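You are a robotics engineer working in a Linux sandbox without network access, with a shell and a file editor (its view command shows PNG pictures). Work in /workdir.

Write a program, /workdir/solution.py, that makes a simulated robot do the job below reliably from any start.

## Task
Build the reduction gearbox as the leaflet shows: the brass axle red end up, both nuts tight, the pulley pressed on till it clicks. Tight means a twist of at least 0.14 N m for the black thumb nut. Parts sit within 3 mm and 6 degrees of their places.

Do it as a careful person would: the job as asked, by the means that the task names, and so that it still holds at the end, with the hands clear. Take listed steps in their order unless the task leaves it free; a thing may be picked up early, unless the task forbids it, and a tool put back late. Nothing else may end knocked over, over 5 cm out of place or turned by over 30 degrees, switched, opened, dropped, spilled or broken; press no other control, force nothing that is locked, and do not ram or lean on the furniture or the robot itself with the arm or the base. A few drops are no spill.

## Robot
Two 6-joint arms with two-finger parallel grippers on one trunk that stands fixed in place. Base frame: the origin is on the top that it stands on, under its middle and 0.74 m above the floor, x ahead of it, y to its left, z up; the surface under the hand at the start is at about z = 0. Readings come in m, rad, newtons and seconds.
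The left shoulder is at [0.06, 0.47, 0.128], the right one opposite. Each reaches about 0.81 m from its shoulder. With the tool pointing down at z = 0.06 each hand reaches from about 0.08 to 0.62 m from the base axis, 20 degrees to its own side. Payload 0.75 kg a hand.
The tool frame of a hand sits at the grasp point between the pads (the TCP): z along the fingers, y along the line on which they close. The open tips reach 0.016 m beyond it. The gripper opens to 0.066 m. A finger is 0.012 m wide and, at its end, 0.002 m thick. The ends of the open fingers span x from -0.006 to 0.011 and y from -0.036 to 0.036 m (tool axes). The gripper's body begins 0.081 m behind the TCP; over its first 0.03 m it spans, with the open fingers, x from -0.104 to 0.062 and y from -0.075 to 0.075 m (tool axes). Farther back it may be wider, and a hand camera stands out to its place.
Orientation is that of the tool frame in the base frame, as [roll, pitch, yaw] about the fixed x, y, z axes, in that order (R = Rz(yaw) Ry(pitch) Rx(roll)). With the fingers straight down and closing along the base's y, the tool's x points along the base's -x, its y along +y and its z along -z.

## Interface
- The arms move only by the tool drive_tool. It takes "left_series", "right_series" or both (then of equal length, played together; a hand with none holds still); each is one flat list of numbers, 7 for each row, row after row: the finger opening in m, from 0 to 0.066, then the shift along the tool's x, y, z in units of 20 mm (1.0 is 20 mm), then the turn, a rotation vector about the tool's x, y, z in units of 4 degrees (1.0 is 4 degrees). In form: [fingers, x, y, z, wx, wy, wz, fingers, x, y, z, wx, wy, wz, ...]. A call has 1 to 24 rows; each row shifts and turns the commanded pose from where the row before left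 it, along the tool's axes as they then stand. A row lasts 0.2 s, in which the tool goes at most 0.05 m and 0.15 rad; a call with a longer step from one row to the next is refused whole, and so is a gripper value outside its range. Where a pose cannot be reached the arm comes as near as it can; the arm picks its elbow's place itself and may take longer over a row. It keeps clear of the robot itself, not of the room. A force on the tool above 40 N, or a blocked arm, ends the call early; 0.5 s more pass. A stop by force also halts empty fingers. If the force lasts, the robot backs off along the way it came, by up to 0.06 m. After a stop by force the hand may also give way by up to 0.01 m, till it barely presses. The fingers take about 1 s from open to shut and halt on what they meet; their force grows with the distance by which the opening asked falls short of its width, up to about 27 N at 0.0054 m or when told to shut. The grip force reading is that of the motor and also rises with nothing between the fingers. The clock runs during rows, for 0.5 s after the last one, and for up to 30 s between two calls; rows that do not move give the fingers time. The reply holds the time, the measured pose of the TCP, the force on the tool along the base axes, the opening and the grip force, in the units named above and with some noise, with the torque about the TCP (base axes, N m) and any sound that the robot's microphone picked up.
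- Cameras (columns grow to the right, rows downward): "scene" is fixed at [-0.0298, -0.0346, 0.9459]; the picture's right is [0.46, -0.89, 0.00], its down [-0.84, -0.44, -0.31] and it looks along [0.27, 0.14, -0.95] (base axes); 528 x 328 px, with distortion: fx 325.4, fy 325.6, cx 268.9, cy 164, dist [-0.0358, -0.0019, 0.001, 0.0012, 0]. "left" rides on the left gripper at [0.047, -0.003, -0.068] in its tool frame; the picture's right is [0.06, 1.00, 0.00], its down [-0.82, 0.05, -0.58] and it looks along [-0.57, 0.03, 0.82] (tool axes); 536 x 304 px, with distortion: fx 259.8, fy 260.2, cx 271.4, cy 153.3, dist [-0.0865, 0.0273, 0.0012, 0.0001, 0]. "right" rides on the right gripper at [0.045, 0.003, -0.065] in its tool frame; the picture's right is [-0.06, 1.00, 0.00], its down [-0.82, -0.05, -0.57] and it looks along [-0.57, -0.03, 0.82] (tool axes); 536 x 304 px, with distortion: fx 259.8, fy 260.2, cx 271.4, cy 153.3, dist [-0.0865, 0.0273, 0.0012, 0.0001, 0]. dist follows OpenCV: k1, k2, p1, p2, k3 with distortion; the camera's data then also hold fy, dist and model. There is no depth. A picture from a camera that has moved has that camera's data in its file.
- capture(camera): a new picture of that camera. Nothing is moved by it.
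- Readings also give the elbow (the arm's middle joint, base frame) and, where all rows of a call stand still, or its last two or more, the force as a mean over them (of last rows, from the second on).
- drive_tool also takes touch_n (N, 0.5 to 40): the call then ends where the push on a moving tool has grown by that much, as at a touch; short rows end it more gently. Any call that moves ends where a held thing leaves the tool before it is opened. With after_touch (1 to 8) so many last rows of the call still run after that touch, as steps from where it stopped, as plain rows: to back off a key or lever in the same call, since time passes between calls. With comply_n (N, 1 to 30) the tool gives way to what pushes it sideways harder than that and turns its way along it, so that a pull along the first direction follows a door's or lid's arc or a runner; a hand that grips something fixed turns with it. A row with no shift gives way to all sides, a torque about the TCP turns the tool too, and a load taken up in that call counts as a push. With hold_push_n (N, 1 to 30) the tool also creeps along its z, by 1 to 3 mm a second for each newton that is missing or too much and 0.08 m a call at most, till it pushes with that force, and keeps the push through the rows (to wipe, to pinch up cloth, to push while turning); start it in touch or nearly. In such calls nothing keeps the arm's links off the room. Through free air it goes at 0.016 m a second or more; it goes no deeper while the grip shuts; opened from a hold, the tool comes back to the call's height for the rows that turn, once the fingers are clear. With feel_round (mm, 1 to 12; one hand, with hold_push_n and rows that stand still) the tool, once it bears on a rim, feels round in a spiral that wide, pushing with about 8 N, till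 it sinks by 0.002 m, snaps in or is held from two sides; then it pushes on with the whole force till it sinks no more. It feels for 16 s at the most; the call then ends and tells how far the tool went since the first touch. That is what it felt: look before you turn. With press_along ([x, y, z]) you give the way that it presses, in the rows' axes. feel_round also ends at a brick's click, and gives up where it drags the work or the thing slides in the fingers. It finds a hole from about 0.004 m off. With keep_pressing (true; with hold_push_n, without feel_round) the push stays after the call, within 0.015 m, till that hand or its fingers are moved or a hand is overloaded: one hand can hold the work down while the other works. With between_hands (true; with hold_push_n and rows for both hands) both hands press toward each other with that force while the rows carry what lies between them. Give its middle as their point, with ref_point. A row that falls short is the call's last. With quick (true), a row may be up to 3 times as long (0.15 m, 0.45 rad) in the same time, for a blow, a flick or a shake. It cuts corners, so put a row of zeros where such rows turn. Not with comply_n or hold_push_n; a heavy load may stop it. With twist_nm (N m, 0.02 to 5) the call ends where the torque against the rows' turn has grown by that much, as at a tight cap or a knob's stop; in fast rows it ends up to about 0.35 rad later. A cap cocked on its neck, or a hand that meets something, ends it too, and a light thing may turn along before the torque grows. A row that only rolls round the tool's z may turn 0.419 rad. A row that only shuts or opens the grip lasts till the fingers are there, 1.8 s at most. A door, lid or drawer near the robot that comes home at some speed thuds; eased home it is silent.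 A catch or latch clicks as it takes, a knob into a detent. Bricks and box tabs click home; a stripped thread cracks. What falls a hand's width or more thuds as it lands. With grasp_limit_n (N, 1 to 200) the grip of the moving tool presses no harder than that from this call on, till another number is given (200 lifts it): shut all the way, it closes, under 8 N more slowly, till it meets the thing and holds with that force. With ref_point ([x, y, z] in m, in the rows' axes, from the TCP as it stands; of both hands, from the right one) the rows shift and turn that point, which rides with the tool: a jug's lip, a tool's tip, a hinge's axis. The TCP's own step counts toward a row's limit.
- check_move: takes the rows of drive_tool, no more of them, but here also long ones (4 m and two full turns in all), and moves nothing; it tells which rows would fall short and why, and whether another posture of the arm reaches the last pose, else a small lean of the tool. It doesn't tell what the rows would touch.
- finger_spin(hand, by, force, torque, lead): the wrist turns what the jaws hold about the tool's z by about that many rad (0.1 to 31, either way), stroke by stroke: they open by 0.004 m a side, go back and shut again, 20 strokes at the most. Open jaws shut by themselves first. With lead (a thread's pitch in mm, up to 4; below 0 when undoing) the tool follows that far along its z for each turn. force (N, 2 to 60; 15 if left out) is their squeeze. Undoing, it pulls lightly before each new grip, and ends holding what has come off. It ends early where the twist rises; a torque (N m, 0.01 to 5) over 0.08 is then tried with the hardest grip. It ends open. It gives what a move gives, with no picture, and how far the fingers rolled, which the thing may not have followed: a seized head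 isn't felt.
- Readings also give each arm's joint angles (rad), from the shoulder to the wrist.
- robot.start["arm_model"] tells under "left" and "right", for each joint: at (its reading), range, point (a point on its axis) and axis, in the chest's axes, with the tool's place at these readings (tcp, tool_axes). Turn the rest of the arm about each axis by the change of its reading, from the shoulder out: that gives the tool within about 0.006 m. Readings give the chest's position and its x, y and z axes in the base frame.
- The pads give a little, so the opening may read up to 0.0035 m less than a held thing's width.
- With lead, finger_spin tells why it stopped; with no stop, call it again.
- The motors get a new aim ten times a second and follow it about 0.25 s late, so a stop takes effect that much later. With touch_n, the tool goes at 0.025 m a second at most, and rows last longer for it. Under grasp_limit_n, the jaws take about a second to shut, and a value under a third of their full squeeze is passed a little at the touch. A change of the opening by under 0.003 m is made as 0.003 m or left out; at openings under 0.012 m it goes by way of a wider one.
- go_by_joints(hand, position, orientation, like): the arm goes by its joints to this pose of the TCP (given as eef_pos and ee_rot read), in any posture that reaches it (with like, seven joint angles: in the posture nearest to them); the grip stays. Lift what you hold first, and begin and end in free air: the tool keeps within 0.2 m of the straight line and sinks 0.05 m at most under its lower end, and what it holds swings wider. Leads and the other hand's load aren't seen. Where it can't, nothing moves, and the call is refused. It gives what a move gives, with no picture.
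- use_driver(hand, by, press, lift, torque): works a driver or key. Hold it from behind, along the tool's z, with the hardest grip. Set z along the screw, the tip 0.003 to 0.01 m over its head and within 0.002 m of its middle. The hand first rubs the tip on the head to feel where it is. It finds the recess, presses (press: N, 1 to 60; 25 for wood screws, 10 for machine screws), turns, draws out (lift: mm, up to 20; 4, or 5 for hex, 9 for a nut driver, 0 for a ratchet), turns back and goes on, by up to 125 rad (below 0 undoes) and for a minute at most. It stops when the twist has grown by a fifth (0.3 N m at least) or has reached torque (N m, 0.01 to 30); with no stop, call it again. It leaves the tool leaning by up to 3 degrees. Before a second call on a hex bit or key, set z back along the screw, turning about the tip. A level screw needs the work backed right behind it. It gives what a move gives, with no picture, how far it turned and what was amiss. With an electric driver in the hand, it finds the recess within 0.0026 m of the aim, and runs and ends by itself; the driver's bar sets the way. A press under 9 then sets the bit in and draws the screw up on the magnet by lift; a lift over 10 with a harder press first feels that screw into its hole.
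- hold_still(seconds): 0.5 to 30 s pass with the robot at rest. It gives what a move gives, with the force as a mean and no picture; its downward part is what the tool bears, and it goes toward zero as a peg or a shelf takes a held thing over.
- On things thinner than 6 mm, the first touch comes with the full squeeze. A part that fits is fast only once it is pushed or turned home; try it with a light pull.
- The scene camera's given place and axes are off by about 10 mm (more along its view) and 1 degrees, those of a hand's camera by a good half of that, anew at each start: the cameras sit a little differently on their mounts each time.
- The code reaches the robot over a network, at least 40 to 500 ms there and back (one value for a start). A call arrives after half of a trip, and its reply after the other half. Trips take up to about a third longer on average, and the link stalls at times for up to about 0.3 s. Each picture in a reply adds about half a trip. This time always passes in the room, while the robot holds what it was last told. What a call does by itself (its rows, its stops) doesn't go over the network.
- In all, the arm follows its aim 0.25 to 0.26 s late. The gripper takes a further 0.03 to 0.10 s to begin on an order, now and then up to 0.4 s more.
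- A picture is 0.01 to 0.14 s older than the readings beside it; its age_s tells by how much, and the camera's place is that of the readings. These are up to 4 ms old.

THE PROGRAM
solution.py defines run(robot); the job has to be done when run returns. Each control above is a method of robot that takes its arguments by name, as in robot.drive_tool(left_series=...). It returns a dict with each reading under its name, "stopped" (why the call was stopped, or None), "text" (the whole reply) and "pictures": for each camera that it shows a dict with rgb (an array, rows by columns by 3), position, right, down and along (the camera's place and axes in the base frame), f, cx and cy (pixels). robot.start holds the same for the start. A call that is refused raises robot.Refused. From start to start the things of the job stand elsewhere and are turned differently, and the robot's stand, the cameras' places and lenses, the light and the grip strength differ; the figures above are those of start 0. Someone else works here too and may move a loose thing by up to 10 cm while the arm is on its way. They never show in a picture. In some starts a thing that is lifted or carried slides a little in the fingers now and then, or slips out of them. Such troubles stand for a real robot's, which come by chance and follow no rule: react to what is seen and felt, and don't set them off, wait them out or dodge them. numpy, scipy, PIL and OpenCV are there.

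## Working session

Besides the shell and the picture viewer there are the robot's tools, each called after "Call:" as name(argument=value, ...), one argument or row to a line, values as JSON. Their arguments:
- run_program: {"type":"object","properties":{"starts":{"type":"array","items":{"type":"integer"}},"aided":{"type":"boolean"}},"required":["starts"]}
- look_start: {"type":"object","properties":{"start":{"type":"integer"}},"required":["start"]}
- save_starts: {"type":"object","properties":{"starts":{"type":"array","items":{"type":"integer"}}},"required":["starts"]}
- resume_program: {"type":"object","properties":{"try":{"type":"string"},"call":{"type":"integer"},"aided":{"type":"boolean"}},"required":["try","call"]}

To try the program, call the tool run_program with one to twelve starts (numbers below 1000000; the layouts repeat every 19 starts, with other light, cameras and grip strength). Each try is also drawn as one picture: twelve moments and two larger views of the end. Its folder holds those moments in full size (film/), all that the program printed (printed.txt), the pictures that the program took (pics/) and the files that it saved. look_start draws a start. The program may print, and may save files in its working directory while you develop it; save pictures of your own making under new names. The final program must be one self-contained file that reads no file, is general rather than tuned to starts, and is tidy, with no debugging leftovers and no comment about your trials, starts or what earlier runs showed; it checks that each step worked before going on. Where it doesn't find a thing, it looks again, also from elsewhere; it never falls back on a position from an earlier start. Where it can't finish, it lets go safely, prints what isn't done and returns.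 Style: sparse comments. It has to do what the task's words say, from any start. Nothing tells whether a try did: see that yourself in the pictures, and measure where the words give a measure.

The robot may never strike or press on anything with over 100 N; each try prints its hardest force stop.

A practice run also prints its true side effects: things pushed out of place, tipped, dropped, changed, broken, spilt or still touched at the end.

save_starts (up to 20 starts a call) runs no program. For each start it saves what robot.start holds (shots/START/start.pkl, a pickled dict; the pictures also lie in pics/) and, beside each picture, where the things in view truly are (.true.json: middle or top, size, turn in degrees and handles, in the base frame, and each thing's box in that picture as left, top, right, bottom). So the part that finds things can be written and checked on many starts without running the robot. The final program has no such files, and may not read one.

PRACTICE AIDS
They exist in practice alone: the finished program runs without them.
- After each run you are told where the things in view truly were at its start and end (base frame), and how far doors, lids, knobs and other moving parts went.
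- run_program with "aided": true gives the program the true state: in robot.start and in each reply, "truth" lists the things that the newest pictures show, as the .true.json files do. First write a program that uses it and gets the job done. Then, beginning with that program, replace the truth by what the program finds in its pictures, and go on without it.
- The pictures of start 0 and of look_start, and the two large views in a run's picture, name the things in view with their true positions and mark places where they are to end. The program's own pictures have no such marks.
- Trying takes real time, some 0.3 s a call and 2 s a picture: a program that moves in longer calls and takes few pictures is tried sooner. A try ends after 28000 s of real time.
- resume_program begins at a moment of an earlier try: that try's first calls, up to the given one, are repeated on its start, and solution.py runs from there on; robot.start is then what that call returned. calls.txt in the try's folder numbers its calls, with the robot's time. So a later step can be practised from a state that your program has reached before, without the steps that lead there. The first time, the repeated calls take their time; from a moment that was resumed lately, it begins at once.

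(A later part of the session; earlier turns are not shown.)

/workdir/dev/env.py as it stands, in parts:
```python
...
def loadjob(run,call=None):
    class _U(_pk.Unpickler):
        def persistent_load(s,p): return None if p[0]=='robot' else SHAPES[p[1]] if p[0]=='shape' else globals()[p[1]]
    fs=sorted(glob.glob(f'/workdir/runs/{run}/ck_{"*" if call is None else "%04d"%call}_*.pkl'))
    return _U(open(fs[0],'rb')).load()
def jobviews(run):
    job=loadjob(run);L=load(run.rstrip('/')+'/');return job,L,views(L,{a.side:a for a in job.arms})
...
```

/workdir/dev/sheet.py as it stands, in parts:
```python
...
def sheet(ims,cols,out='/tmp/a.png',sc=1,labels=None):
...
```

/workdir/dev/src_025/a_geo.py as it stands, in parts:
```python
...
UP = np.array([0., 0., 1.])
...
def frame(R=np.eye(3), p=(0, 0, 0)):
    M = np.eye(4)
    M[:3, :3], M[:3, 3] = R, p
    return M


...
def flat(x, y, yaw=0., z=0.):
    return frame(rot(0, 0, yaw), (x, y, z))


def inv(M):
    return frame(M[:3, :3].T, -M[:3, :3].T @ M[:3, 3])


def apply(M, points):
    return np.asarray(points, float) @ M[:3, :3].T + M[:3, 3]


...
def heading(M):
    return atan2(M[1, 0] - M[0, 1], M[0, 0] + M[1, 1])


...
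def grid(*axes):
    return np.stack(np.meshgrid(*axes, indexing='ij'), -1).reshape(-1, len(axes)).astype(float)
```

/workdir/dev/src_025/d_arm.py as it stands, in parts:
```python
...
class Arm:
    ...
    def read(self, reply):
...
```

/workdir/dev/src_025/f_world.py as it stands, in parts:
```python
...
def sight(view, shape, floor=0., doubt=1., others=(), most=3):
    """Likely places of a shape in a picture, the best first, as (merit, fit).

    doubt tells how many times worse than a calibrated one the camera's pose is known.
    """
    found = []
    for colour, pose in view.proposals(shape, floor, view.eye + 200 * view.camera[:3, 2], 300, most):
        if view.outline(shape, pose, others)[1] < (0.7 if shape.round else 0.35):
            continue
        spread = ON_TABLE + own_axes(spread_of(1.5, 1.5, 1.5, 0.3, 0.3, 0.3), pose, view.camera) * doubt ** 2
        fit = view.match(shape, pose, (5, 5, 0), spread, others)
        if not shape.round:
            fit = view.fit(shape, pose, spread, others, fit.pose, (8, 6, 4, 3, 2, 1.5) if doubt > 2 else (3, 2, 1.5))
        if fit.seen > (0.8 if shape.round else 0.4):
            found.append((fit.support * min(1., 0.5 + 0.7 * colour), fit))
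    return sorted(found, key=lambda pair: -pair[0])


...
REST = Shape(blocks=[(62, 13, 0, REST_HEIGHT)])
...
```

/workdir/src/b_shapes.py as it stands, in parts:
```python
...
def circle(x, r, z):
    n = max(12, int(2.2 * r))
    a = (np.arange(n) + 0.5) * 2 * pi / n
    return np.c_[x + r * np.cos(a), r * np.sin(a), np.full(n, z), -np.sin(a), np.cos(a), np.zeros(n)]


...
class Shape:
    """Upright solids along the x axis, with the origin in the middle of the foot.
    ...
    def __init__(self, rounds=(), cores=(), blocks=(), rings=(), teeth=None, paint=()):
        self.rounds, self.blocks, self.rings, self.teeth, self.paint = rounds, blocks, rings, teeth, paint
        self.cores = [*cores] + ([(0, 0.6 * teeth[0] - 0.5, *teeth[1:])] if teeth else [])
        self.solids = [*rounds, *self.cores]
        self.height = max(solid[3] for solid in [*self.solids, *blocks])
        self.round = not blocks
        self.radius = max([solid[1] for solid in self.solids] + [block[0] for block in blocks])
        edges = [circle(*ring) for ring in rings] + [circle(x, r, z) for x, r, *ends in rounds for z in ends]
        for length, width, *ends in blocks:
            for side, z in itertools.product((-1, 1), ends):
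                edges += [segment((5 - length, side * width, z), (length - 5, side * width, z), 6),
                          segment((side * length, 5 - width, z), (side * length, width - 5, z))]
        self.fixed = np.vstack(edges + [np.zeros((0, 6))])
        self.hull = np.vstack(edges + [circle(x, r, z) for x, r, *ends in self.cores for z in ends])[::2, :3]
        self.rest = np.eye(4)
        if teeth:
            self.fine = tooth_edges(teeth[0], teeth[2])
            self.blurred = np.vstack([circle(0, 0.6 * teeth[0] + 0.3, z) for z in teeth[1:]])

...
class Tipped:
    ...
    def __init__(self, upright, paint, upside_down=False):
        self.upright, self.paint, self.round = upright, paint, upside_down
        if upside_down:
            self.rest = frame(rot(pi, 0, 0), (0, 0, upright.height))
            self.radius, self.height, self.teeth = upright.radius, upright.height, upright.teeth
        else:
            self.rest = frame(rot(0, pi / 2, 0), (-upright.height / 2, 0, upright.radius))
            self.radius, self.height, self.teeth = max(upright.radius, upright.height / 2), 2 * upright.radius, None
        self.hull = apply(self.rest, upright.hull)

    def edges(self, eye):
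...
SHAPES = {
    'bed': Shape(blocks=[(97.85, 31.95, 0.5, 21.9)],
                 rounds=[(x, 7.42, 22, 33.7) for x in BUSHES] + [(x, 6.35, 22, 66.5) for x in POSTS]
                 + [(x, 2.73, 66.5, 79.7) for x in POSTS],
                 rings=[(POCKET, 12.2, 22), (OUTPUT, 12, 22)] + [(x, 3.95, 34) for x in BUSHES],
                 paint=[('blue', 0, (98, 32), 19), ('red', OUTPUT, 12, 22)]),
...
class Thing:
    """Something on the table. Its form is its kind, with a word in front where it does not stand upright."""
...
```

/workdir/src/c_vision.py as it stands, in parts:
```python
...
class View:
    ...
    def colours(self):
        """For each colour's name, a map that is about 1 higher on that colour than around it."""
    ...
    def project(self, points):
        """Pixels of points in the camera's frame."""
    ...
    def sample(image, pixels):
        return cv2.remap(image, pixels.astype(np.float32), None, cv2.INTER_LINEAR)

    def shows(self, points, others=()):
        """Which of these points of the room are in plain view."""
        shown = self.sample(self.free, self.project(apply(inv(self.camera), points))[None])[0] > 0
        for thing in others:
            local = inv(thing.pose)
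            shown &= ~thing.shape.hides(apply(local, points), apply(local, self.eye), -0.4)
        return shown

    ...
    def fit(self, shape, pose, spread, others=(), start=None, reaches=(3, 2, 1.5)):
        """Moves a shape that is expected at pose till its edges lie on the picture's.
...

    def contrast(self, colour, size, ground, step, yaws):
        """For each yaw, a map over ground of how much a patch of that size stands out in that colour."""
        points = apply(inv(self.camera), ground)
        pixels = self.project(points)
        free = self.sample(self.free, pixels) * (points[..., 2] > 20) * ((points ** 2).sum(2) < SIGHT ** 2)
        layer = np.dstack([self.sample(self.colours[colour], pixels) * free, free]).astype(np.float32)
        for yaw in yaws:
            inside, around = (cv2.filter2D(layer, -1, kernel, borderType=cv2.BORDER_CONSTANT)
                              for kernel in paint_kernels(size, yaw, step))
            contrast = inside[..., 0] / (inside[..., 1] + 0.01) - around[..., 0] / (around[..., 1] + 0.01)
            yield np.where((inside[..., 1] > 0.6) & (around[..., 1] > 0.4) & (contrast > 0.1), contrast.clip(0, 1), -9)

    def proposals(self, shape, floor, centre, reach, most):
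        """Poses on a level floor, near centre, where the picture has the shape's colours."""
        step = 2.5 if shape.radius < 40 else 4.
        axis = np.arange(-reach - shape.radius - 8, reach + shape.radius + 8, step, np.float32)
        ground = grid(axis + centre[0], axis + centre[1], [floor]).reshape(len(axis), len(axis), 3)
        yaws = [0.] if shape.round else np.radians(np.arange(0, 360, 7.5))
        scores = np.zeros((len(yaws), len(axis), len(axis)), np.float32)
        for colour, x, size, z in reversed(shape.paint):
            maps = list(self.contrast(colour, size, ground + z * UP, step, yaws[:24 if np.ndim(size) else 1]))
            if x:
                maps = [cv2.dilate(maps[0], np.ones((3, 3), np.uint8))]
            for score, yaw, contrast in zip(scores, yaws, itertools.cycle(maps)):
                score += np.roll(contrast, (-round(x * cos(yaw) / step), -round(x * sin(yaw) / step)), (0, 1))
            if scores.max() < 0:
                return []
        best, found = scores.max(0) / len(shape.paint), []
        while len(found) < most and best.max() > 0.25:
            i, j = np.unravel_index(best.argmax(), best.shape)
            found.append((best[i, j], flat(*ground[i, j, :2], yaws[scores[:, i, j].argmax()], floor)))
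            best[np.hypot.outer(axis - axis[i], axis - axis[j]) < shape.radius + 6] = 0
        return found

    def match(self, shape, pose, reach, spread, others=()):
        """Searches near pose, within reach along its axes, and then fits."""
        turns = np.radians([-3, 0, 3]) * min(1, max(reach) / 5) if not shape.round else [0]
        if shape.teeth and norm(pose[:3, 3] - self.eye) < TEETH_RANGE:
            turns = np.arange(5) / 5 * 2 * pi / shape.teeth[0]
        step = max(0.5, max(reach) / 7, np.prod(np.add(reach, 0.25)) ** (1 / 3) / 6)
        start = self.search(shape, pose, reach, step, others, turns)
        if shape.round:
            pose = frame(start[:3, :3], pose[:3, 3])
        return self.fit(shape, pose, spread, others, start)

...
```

```bash
cd /workdir && python - <<'E'
p='/workdir/src/b_shapes.py'; s=open(p).read()
s=s.replace("""        self.hull = np.vstack(edges + [circle(x, r, z) for x, r, *ends in self.cores for z in ends])[::2, :3]
""","""        self.lumps = [np.vstack([circle(x, r, z)[:, :3] for z in ends]) for x, r, *ends in self.solids]
        self.lumps += [grid(np.linspace(-length, length, 17), [-width, width], ends) for length, width, *ends in blocks]
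""")
s=s.replace("""        self.hull = apply(self.rest, upright.hull)
""","""        self.lumps = [apply(self.rest, lump) for lump in upright.lumps]
""")
open(p,'w').write(s)
p='/workdir/src/c_vision.py'; s=open(p).read()
s=s.replace('''    def contrast(self, colour, size, ground, step, yaws):
        """For each yaw, a map over ground of how much a patch of that size stands out in that colour."""
        points = apply(inv(self.camera), ground)
        pixels = self.project(points)
        free = self.sample(self.free, pixels) * (points[..., 2] > 20)''','''    def uncovered(self, things, floor):
        """Mask of the pixels that show neither the fingers nor what stands of these things above floor."""
        mask = np.ones_like(self.free)
        for thing in things:
            for lump in thing.shape.lumps:
                lump = apply(thing.pose, lump)
                points = apply(inv(self.camera), lump)
                points = points[points[:, 2] > 10]
                if len(points) and lump[:, 2].max() > floor + 2:
                    cv2.fillConvexPoly(mask, cv2.convexHull(self.project(points).round().astype(np.int32)), 0)
        return self.free & cv2.erode(mask, np.ones((5, 5), np.uint8))

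    def contrast(self, colour, size, ground, step, yaws, mask):
        """For each yaw, a map over ground of how much a patch of that size stands out in that colour."""
        points = apply(inv(self.camera), ground)
        pixels = self.project(points)
        free = self.sample(mask, pixels) * (points[..., 2] > 20)''')
s=s.replace("def proposals(self, shape, floor, centre, reach, most):","def proposals(self, shape, floor, centre, reach, most, others):")
s=s.replace("""        for colour, x, size, z in reversed(shape.paint):
            maps = list(self.contrast(colour, size, ground + z * UP, step, yaws[:24 if np.ndim(size) else 1]))""","""        mask = self.uncovered(others, floor)
        for colour, x, size, z in reversed(shape.paint):
            maps = list(self.contrast(colour, size, ground + z * UP, step, yaws[:24 if np.ndim(size) else 1], mask))""")
s=s.replace("""        turns = np.radians([-3, 0, 3]) * min(1, max(reach) / 5) if not shape.round else [0]
""","""        small = shape.radius < 40
        turns = [0] if shape.round else np.linspace(-1, 1, 9 if small else 3) * min(5, max(reach)) / shape.radius
""")
s=s.replace("""        if shape.round:
            pose = frame(start[:3, :3], pose[:3, 3])
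        return self.fit(""","""        if small:
            pose = frame(start[:3, :3], pose[:3, 3])
        return self.fit(""")
open(p,'w').write(s)
p='/workdir/src/f_world.py'; s=open(p).read()
s=s.replace("view.eye + 200 * view.camera[:3, 2], 300, most):","view.eye + 200 * view.camera[:3, 2], 300, most, others):")
open(p,'w').write(s)
E
cat > /tmp/e.py <<'E'
exec(open('/workdir/dev/env.py').read())
import time
ims=[]
for run,P,rng,form,ck in (('025_start0',(159,-6,3),(195,235),'lying steel axle',195),('025_start9',(204,235,3),(301,330),'lying brass axle',303)):
    job,L,V=jobviews(run)
    ck=[int(f.split('_')[-2]) for f in sorted(glob.glob(f'runs/{run}/ck_*')) if int(f.split('_')[-2])>=ck][0]
    job=loadjob(run,ck)
    for t in job.room.things:
        sh=t.shape
        if not hasattr(sh,'lumps'): t.shape=Shape(sh.rounds,sh.cores,sh.blocks,sh.rings)
    known=[t for t in job.room.things if not t.lost]+[Thing('rack',flat(0,0))]; known[-1].shape=REST; known[-1].pose=job.room.fixtures[-1][1]
    for i,v in V.items():
        if rng[0]<i<rng[1]:
            t=time.time();S=sight(v,SHAPES[form],0,1.5,known,3)
            vis=v.shows(np.array([P],float))[0]
            print(i,vis,[(round(m,2),round(f.support,2),f.pose[:2,3].round().tolist(),round(np.degrees(heading(f.pose)))) for m,f in S],'%.1f'%(time.time()-t))
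            if vis and len(ims)<8: ims.append(np.dstack([v.colours['odd']*255]*3).astype(np.uint8)*v.uncovered(known,0)[...,None]+(1-v.uncovered(known,0))[...,None]*v.rgb)
sheet(ims,3,sc=0.9)
E
python /tmp/e.py 2>&1 | sed 's/np.float[0-9]*//g' | tail -60
```

```text
198 True [((0.62), (0.65), [406.0, -66.0], 99), ((0.56), (0.63), [159.0, -5.0], 46), ((0.15), (0.16), [320.0, -279.0], 140)] 0.6
200 True [((0.58), (0.64), [222.0, -354.0], 96), ((0.55), (0.61), [159.0, -7.0], 50), ((0.44), (0.48), [-6.0, 33.0], 128)] 0.5
204 False [((0.68), (0.68), [259.0, -38.0], 3), ((0.62), (0.62), [227.0, -40.0], 2)] 0.5
206 True [((0.6), (0.68), [162.0, -9.0], 52), ((0.53), (0.57), [406.0, -70.0], 97), ((0.44), (0.59), [-43.0, -14.0], 175)] 0.6
208 True [((0.59), (0.69), [536.0, 91.0], 89), ((0.44), (0.52), [153.0, -21.0], 53)] 0.6
213 True [((0.6), (0.62), [192.0, -41.0], 3), ((0.59), (0.59), [237.0, -39.0], 3)] 0.6
215 True [((0.81), (0.81), [407.0, 69.0], 88), ((0.6), (0.6), [214.0, -41.0], 3)] 0.5
217 False [((0.62), (0.62), [232.0, -39.0], 3), ((0.54), (0.57), [264.0, -38.0], 2)] 0.6
219 True [((0.56), (0.6), [407.0, -70.0], 92), ((0.53), (0.59), [162.0, -10.0], 54), ((0.34), (0.45), [174.0, 12.0], 59)] 0.6
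221 True [((0.68), (0.81), [162.0, -7.0], 50), ((0.4), (0.5), [249.0, -36.0], 2)] 0.6
226 True [((0.66), (0.66), [248.0, -38.0], 3), ((0.52), (0.54), [194.0, -41.0], 3)] 0.6
228 True [((0.83), (0.83), [408.0, 70.0], 89), ((0.6), (0.62), [214.0, -40.0], 3)] 0.6
230 False [((0.62), (0.62), [230.0, -39.0], 2), ((0.59), (0.6), [263.0, -38.0], 4)] 0.6
232 True [((0.67), (0.75), [163.0, -5.0], 51), ((0.57), (0.59), [406.0, -71.0], 94)] 0.6
234 True [((0.41), (0.48), [154.0, -20.0], 53), ((0.28), (0.34), [13.0, -10.0], 69)] 0.5
305 True [((0.55), (0.55), [201.0, 237.0], -132), ((0.51), (0.58), [184.0, 187.0], 90)] 0.5
307 True [((0.67), (0.67), [199.0, 237.0], -128), ((0.33), (0.37), [179.0, 191.0], 82)] 0.5
309 False [] 0.4
311 False [((0.55), (0.58), [205.0, 231.0], -145), ((0.46), (0.52), [185.0, 186.0], 89), ((0.36), (0.44), [156.0, 228.0], -24)] 0.6
313 True [((0.86), (0.86), [201.0, 235.0], -130), ((0.36), (0.4), [179.0, 191.0], 82)] 0.5
318 True [((0.58), (0.58), [201.0, 237.0], -131), ((0.49), (0.57), [184.0, 186.0], 90)] 0.5
320 True [((0.74), (0.74), [202.0, 236.0], -131), ((0.32), (0.36), [178.0, 194.0], 90)] 0.5
322 False [((0.41), (0.57), [583.0, 233.0], -4)] 0.5
324 False [((0.55), (0.59), [205.0, 230.0], -146), ((0.46), (0.52), [185.0, 186.0], 89)] 0.5
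326 True [((0.83), (0.83), [201.0, 235.0], -131), ((0.36), (0.4), [178.0, 187.0], 81)] 0.5
```

View /tmp/a.png

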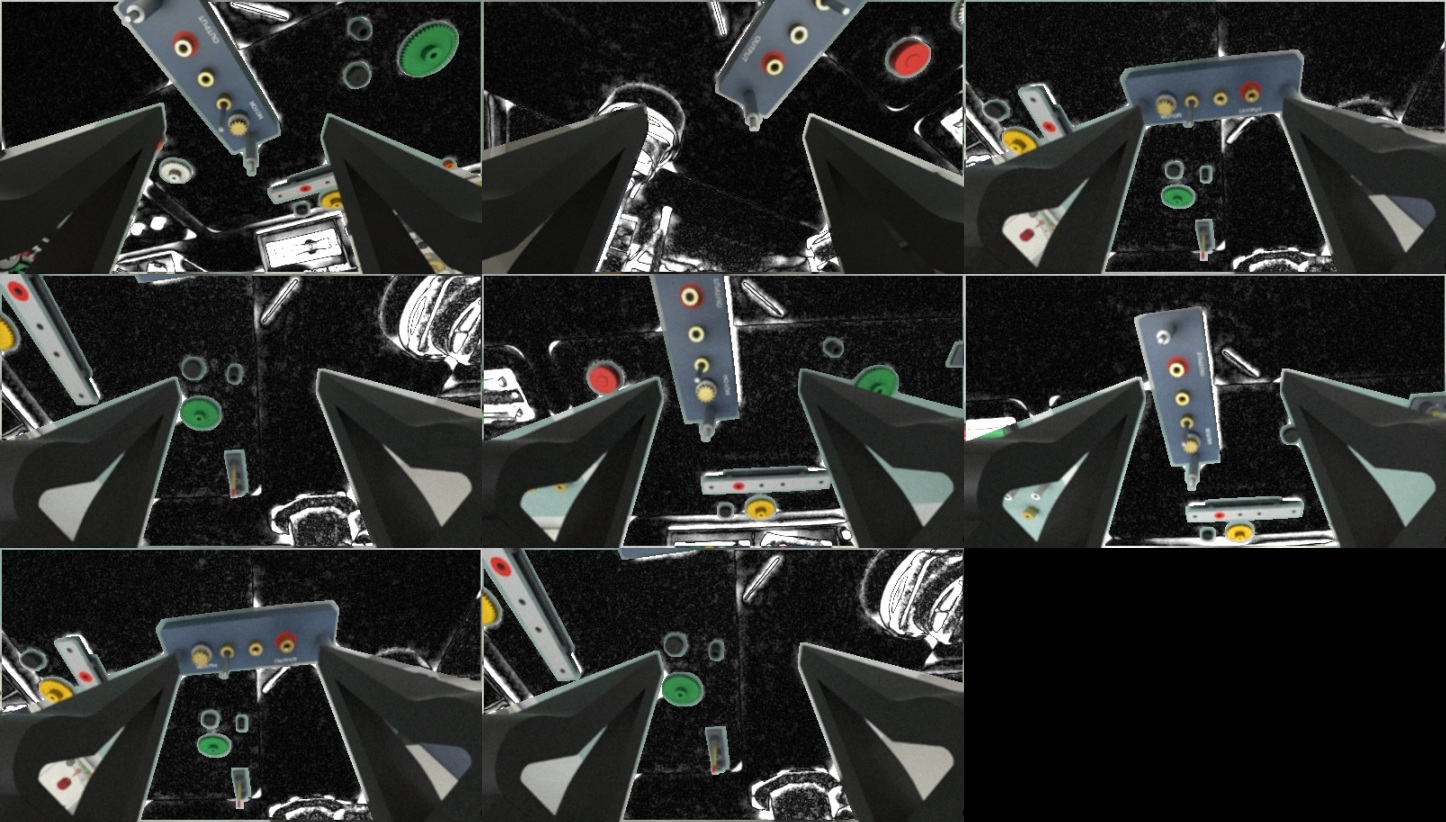

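```bash
cd /workdir && wc -l src/* dev/*.py && cat build.sh && cat src/a_geo.py src/b_shapes.py
```

```text
    85 src/a_geo.py
   184 src/b_shapes.py
   281 src/c_vision.py
   215 src/d_arm.py
    52 src/e_calib.py
   146 src/f_world.py
   652 src/g_job.py
    25 dev/base0.py
    45 dev/bed0.py
    45 dev/bed1.py
    11 dev/calls.py
    84 dev/env.py
    26 dev/err.py
    27 dev/fing.py
    62 dev/fing2.py
    32 dev/kin0.py
    69 dev/log.py
    14 dev/mont.py
    27 dev/parts0.py
    12 dev/rd.py
    31 dev/refine.py
    21 dev/sheet.py
    18 dev/stiff.py
    23 dev/t_stair.py
    13 dev/t_survey.py
    13 dev/trk.py
    65 dev/v0.py
    12 dev/vs.py
  2290 total
#!/bin/bash
# build.sh final | build.sh [try call [extra.py]]
cd /workdir
if [ "$1" = final ]; then cat src/*.py | grep -v '# dev$' > solution.py
else cat src/*.py dev/log.py $3 > solution.py; [ -n "$2" ] && echo "RESUME=('$1',$2)" >> solution.py; fi
python -m py_compile solution.py && wc -l solution.py
"""Builds the reduction gearbox of the leaflet. Lengths are in mm, angles in rad."""
import itertools
from functools import cached_property, lru_cache
from math import acos, asin, atan2, cos, hypot, pi, radians, sin
from typing import NamedTuple

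import cv2
import numpy as np
from numpy.linalg import norm
from scipy.spatial.transform import Rotation

UP = np.array([0., 0., 1.])


class Trouble(Exception):
    """A step that did not work."""


# ---------------------------------------------------------------- geometry

def rot(*vector):
    return cv2.Rodrigues(np.array(vector, float))[0]


def rotvec(R):
    return Rotation.from_matrix(R).as_rotvec()


def frame(R=np.eye(3), p=(0, 0, 0)):
    M = np.eye(4)
    M[:3, :3], M[:3, 3] = R, p
    return M


def shift(*p):
    return frame(p=p)


def flat(x, y, yaw=0., z=0.):
    return frame(rot(0, 0, yaw), (x, y, z))


def inv(M):
    return frame(M[:3, :3].T, -M[:3, :3].T @ M[:3, 3])


def apply(M, points):
    return np.asarray(points, float) @ M[:3, :3].T + M[:3, 3]


def twist(x):
    return frame(rot(*x[3:]), x[:3])


def untwist(M):
    return np.r_[M[:3, 3], rotvec(M[:3, :3])]


def skew(p):
    return np.array([[0, -p[2], p[1]], [p[2], 0, -p[0]], [-p[1], p[0], 0]])


def adjoint(M):
    A = np.zeros((6, 6))
    A[:3, :3] = A[3:, 3:] = M[:3, :3]
    A[:3, 3:] = skew(M[:3, 3]) @ M[:3, :3]
    return A


def wrap(angle, period=2 * pi):
    return (angle + period / 2) % period - period / 2


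def heading(M):
    return atan2(M[1, 0] - M[0, 1], M[0, 0] + M[1, 1])


def tool_down(yaw, lean=0.):
    """Fingers down; the hand camera looks toward yaw, and lean swings the tips that way."""
    return rot(0, 0, yaw) @ rot(0, pi - lean, 0)


def grid(*axes):
    return np.stack(np.meshgrid(*axes, indexing='ij'), -1).reshape(-1, len(axes)).astype(float)



# ---------------------------------------------------------------- shapes

def circle(x, r, z):
    n = max(12, int(2.2 * r))
    a = (np.arange(n) + 0.5) * 2 * pi / n
    return np.c_[x + r * np.cos(a), r * np.sin(a), np.full(n, z), -np.sin(a), np.cos(a), np.zeros(n)]


def segment(a, b, step=4.):
    a, b = np.array(a, float), np.array(b, float)
    n = max(2, int(norm(b - a) / step))
    t = (np.arange(n)[:, None] + 0.5) / n
    return np.c_[a + t * (b - a), np.tile((b - a) / norm(b - a), (n, 1))]


def tooth_edges(count, z):
    pitch, edges = 2 * pi / count, []
    for side in (-1, 1):
        tip, root = (rot(0, 0, side * half * pitch) @ [0.6 * (count + out), 0, z]
                     for half, out in ((0.12, 2), (0.34, -2)))
        edges.append(np.r_[(tip + root) / 2, (tip - root) / norm(tip - root)])
    edges.append([0.6 * (count + 2) - 0.15, 0, z, 0, 1, 0])
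    pairs = np.reshape(edges, (-1, 3))
    return np.vstack([(pairs @ rot(0, 0, -k * pitch)).reshape(-1, 6) for k in range(count)])


class Shape:
    """Upright solids along the x axis, with the origin in the middle of the foot.

    rounds and cores: (x, radius, bottom, top), with and without clean edges; blocks: (half length,
    half width, bottom, top); rings: (x, radius, height); teeth: (count, bottom, top); paint:
    (colour, x, radius or half sizes, height).
    """

    def __init__(self, rounds=(), cores=(), blocks=(), rings=(), teeth=None, paint=()):
        self.rounds, self.blocks, self.rings, self.teeth, self.paint = rounds, blocks, rings, teeth, paint
        self.cores = [*cores] + ([(0, 0.6 * teeth[0] - 0.5, *teeth[1:])] if teeth else [])
        self.solids = [*rounds, *self.cores]
        self.height = max(solid[3] for solid in [*self.solids, *blocks])
        self.round = not blocks
        self.radius = max([solid[1] for solid in self.solids] + [block[0] for block in blocks])
        edges = [circle(*ring) for ring in rings] + [circle(x, r, z) for x, r, *ends in rounds for z in ends]
        for length, width, *ends in blocks:
            for side, z in itertools.product((-1, 1), ends):
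                edges += [segment((5 - length, side * width, z), (length - 5, side * width, z), 6),
                          segment((side * length, 5 - width, z), (side * length, width - 5, z))]
        self.fixed = np.vstack(edges + [np.zeros((0, 6))])
        self.lumps = [np.vstack([circle(x, r, z)[:, :3] for z in ends]) for x, r, *ends in self.solids]
        self.lumps += [grid(np.linspace(-length, length, 17), [-width, width], ends) for length, width, *ends in blocks]
        self.rest = np.eye(4)
        if teeth:
            self.fine = tooth_edges(teeth[0], teeth[2])
            self.blurred = np.vstack([circle(0, 0.6 * teeth[0] + 0.3, z) for z in teeth[1:]])

    def carrying(self, part, x, z):
        """This shape with another one standing on it."""
        def moved(rows, across):
            return [(row[0] + across, row[1], *(height + z for height in row[2:])) for row in rows]

        cores = moved(part.cores, x)
        if part.teeth:
            cores.append((x, 0.6 * part.teeth[0] + 1.5, z + part.teeth[1], z + part.teeth[2]))
        return Shape([*self.rounds, *moved(part.rounds, x)], self.cores + cores, [*self.blocks, *moved(part.blocks, 0)],
                     [*self.rings, *moved(part.rings, x)], paint=self.paint[:1])

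    def edges(self, eye, fine=True):
        """Rows of point and direction, for the edges that can be seen from eye."""
        edges = [self.fixed]
        if self.teeth:
            edges.append(self.fine if fine and norm(eye) < TEETH_RANGE else self.blurred)
        for x, r, bottom, top in self.rounds:
            bearing = atan2(eye[1], eye[0] - x)
            half = acos(min(1, r / max(hypot(eye[0] - x, eye[1]), 1e-6)))
            if half > 0.5 and top - bottom > 4:
                for a in (bearing - half, bearing + half):
                    foot = x + r * cos(a), r * sin(a)
                    edges.append(segment((*foot, bottom + 1), (*foot, top - 1), 2.5))
        edges = np.vstack(edges)
        return edges[~self.hides(edges[:, :3], eye)]

    def hides(self, points, eye, slack=0.3):
        way = eye - points
        way[abs(way) < 1e-9] = 1e-9
        hidden = np.zeros(len(points), bool)
        for x, r, bottom, top in self.solids:
            out = points[:, :2] - [x, 0]
            a, b = (way[:, :2] ** 2).sum(1), (out * way[:, :2]).sum(1)
            root = np.sqrt(np.maximum(b * b - a * ((out ** 2).sum(1) - (r - slack) ** 2), 0))
            levels = (np.array([[bottom + slack], [top - slack]]) - points[:, 2]) / way[:, 2]
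            hidden |= (np.maximum((-b - root) / a, levels.min(0)).clip(0)
                       < np.minimum((root - b) / a, levels.max(0)).clip(None, 1))
        for length, width, bottom, top in self.blocks:
            low = (np.array([-length, -width, bottom]) + slack - points) / way
            high = (np.array([length, width, top]) - slack - points) / way
            hidden |= np.minimum(low, high).max(1).clip(0) < np.maximum(low, high).min(1).clip(None, 1)
        return hidden

    def distance(self, points):
        x, y, z = points.T
        sides = [(np.hypot(x - at, y) - r, bottom, top) for at, r, bottom, top in self.solids]
        sides += [(np.maximum(abs(x) - length, abs(y) - width), bottom, top)
                  for length, width, bottom, top in self.blocks]
        return np.min([np.maximum(side, np.maximum(bottom - z, z - top)) for side, bottom, top in sides], 0)


class Tipped:
    """A round part that lies on its side with its top toward +x, or upside down; rest is its upright frame."""

    def __init__(self, upright, paint, upside_down=False):
        self.upright, self.paint, self.round = upright, paint, upside_down
        if upside_down:
            self.rest = frame(rot(pi, 0, 0), (0, 0, upright.height))
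            self.radius, self.height, self.teeth = upright.radius, upright.height, upright.teeth
        else:
            self.rest = frame(rot(0, pi / 2, 0), (-upright.height / 2, 0, upright.radius))
            self.radius, self.height, self.teeth = max(upright.radius, upright.height / 2), 2 * upright.radius, None
        self.lumps = [apply(self.rest, lump) for lump in upright.lumps]

    def edges(self, eye):
        edges = self.upright.edges(apply(inv(self.rest), eye), self.round)
        return np.c_[apply(self.rest, edges[:, :3]), edges[:, 3:] @ self.rest[:3, :3].T]

    def hides(self, points, eye, slack=0.3):
        return self.upright.hides(apply(inv(self.rest), points), apply(inv(self.rest), eye), slack)

    def distance(self, points):
        return self.upright.distance(apply(inv(self.rest), points))


TEETH_RANGE = 190.
POCKET, FIRST, MIDDLE, OUTPUT, POSTS = -55., -25., 7.4, 42.2, (-84., 84.)
BUSHES = FIRST, MIDDLE, OUTPUT
SLOTS = -38., 0., 38.
SHAPES = {
    'bed': Shape(blocks=[(97.85, 31.95, 0.5, 21.9)],
                 rounds=[(x, 7.42, 22, 33.7) for x in BUSHES] + [(x, 6.35, 22, 66.5) for x in POSTS]
                 + [(x, 2.73, 66.5, 79.7) for x in POSTS],
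                 rings=[(POCKET, 12.2, 22), (OUTPUT, 12, 22)] + [(x, 3.95, 34) for x in BUSHES],
                 paint=[('blue', 0, (98, 32), 19), ('red', OUTPUT, 12, 22)]),
    'bridge plate': Shape(blocks=[(95.9, 11.9, 0, 6)],
                          rings=[(x, 3.4, 6) for x in BUSHES + POSTS] + [(OUTPUT, 9, 6)],
                          paint=[('pale', 0, (96, 12), 6), ('red', OUTPUT, 9, 6)]),
    'rack': Shape(blocks=[(56, 13, 0, 3.8)], rounds=[(x, 7.9, 3.8, 17.5) for x in SLOTS],
                  rings=[(x, 3, 4.8) for x in (-19, 19)],
                  paint=[('dark', 0, (56, 13), 4), ('red', SLOTS[2], 3.5, 65)]),
    'motor': Shape(rounds=[(0, 11.65, 1, 27.8)], teeth=(14, 28, 36.2), paint=[('brass', 0, 9, 35)]),
    'steel axle': Shape(rounds=[(0, 2.87, 1, 52.85)], rings=[(0, 1.96, 54.1)]),
    'brass axle': Shape(rounds=[(0, 2.87, 1, 64.85)], rings=[(0, 1.96, 66.1)]),
    'long collar': Shape(rounds=[(0, 6.42, 0.3, 17.7)], rings=[(0, 3.15, 17.45)], paint=[('black', 0, 7.5, 9)]),
    'short collar': Shape(rounds=[(0, 6.38, 0.4, 8.65)], rings=[(0, 3.15, 8.4)], paint=[('orange', 0, 7, 5)]),
    'white gear': Shape(teeth=(36, 0, 6), cores=[(0, 8.5, 6, 16)], rings=[(0, 3.17, 16)],
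                        paint=[('pale', 0, 21, 6), ('dark', 0, 5, 14)]),
    'yellow gear': Shape(teeth=(40, 0, 6), cores=[(0, 8.5, 6, 16)], rings=[(0, 3.17, 16)],
                         paint=[('yellow', 0, 24, 5)]),
    'green gear': Shape(teeth=(44, 0, 6), rounds=[(0, 8, 6, 14)], rings=[(0, 3.17, 14)],
                        paint=[('green', 0, 26.5, 5)]),
    'thumb nut': Shape(rounds=[(0, 10.85, 3, 11.9)], rings=[(0, 3, 11.9)], paint=[('black', 0, 11.5, 6)]),
    'pulley': Shape(rounds=[(0, 17, 0.7, 14)], paint=[('red', 0, 17.5, 8)]),
}
SHAPES.update({'lying ' + kind: Tipped(SHAPES[kind], paint) for kind, paint in {
    'motor': [('odd', -4, (14, 11), 14), ('brass', 14, 6, 14)],
    'steel axle': [('odd', 0, (27, 3.5), 3)],
    'brass axle': [('odd', 0, (33, 3.5), 3), ('red', 28, 4, 3)],
    'long collar': [('black', 0, (9, 6.5), 7)],
    'short collar': [('orange', 0, (5, 6.5), 7)],
    'thumb nut': [('black', 0, (6, 11), 11)],
    'pulley': [('red', 0, (8, 17), 17)]}.items()})


class Thing:
    """Something on the table. Its form is its kind, with a word in front where it does not stand upright."""

    def __init__(self, kind, pose):
        self.kind = kind
        self.become(kind, pose)

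    def become(self, form, pose):
        self.form, self.shape, self.pose, self.lost = form, SHAPES[form], pose, False

    def covers(self, pose):
        """Whether the middle of pose lies within this thing's outline, on the same level."""
        return self.shape.distance(apply(inv(self.pose) @ pose, [[0, 0, 3.5]]))[0] < 3
```

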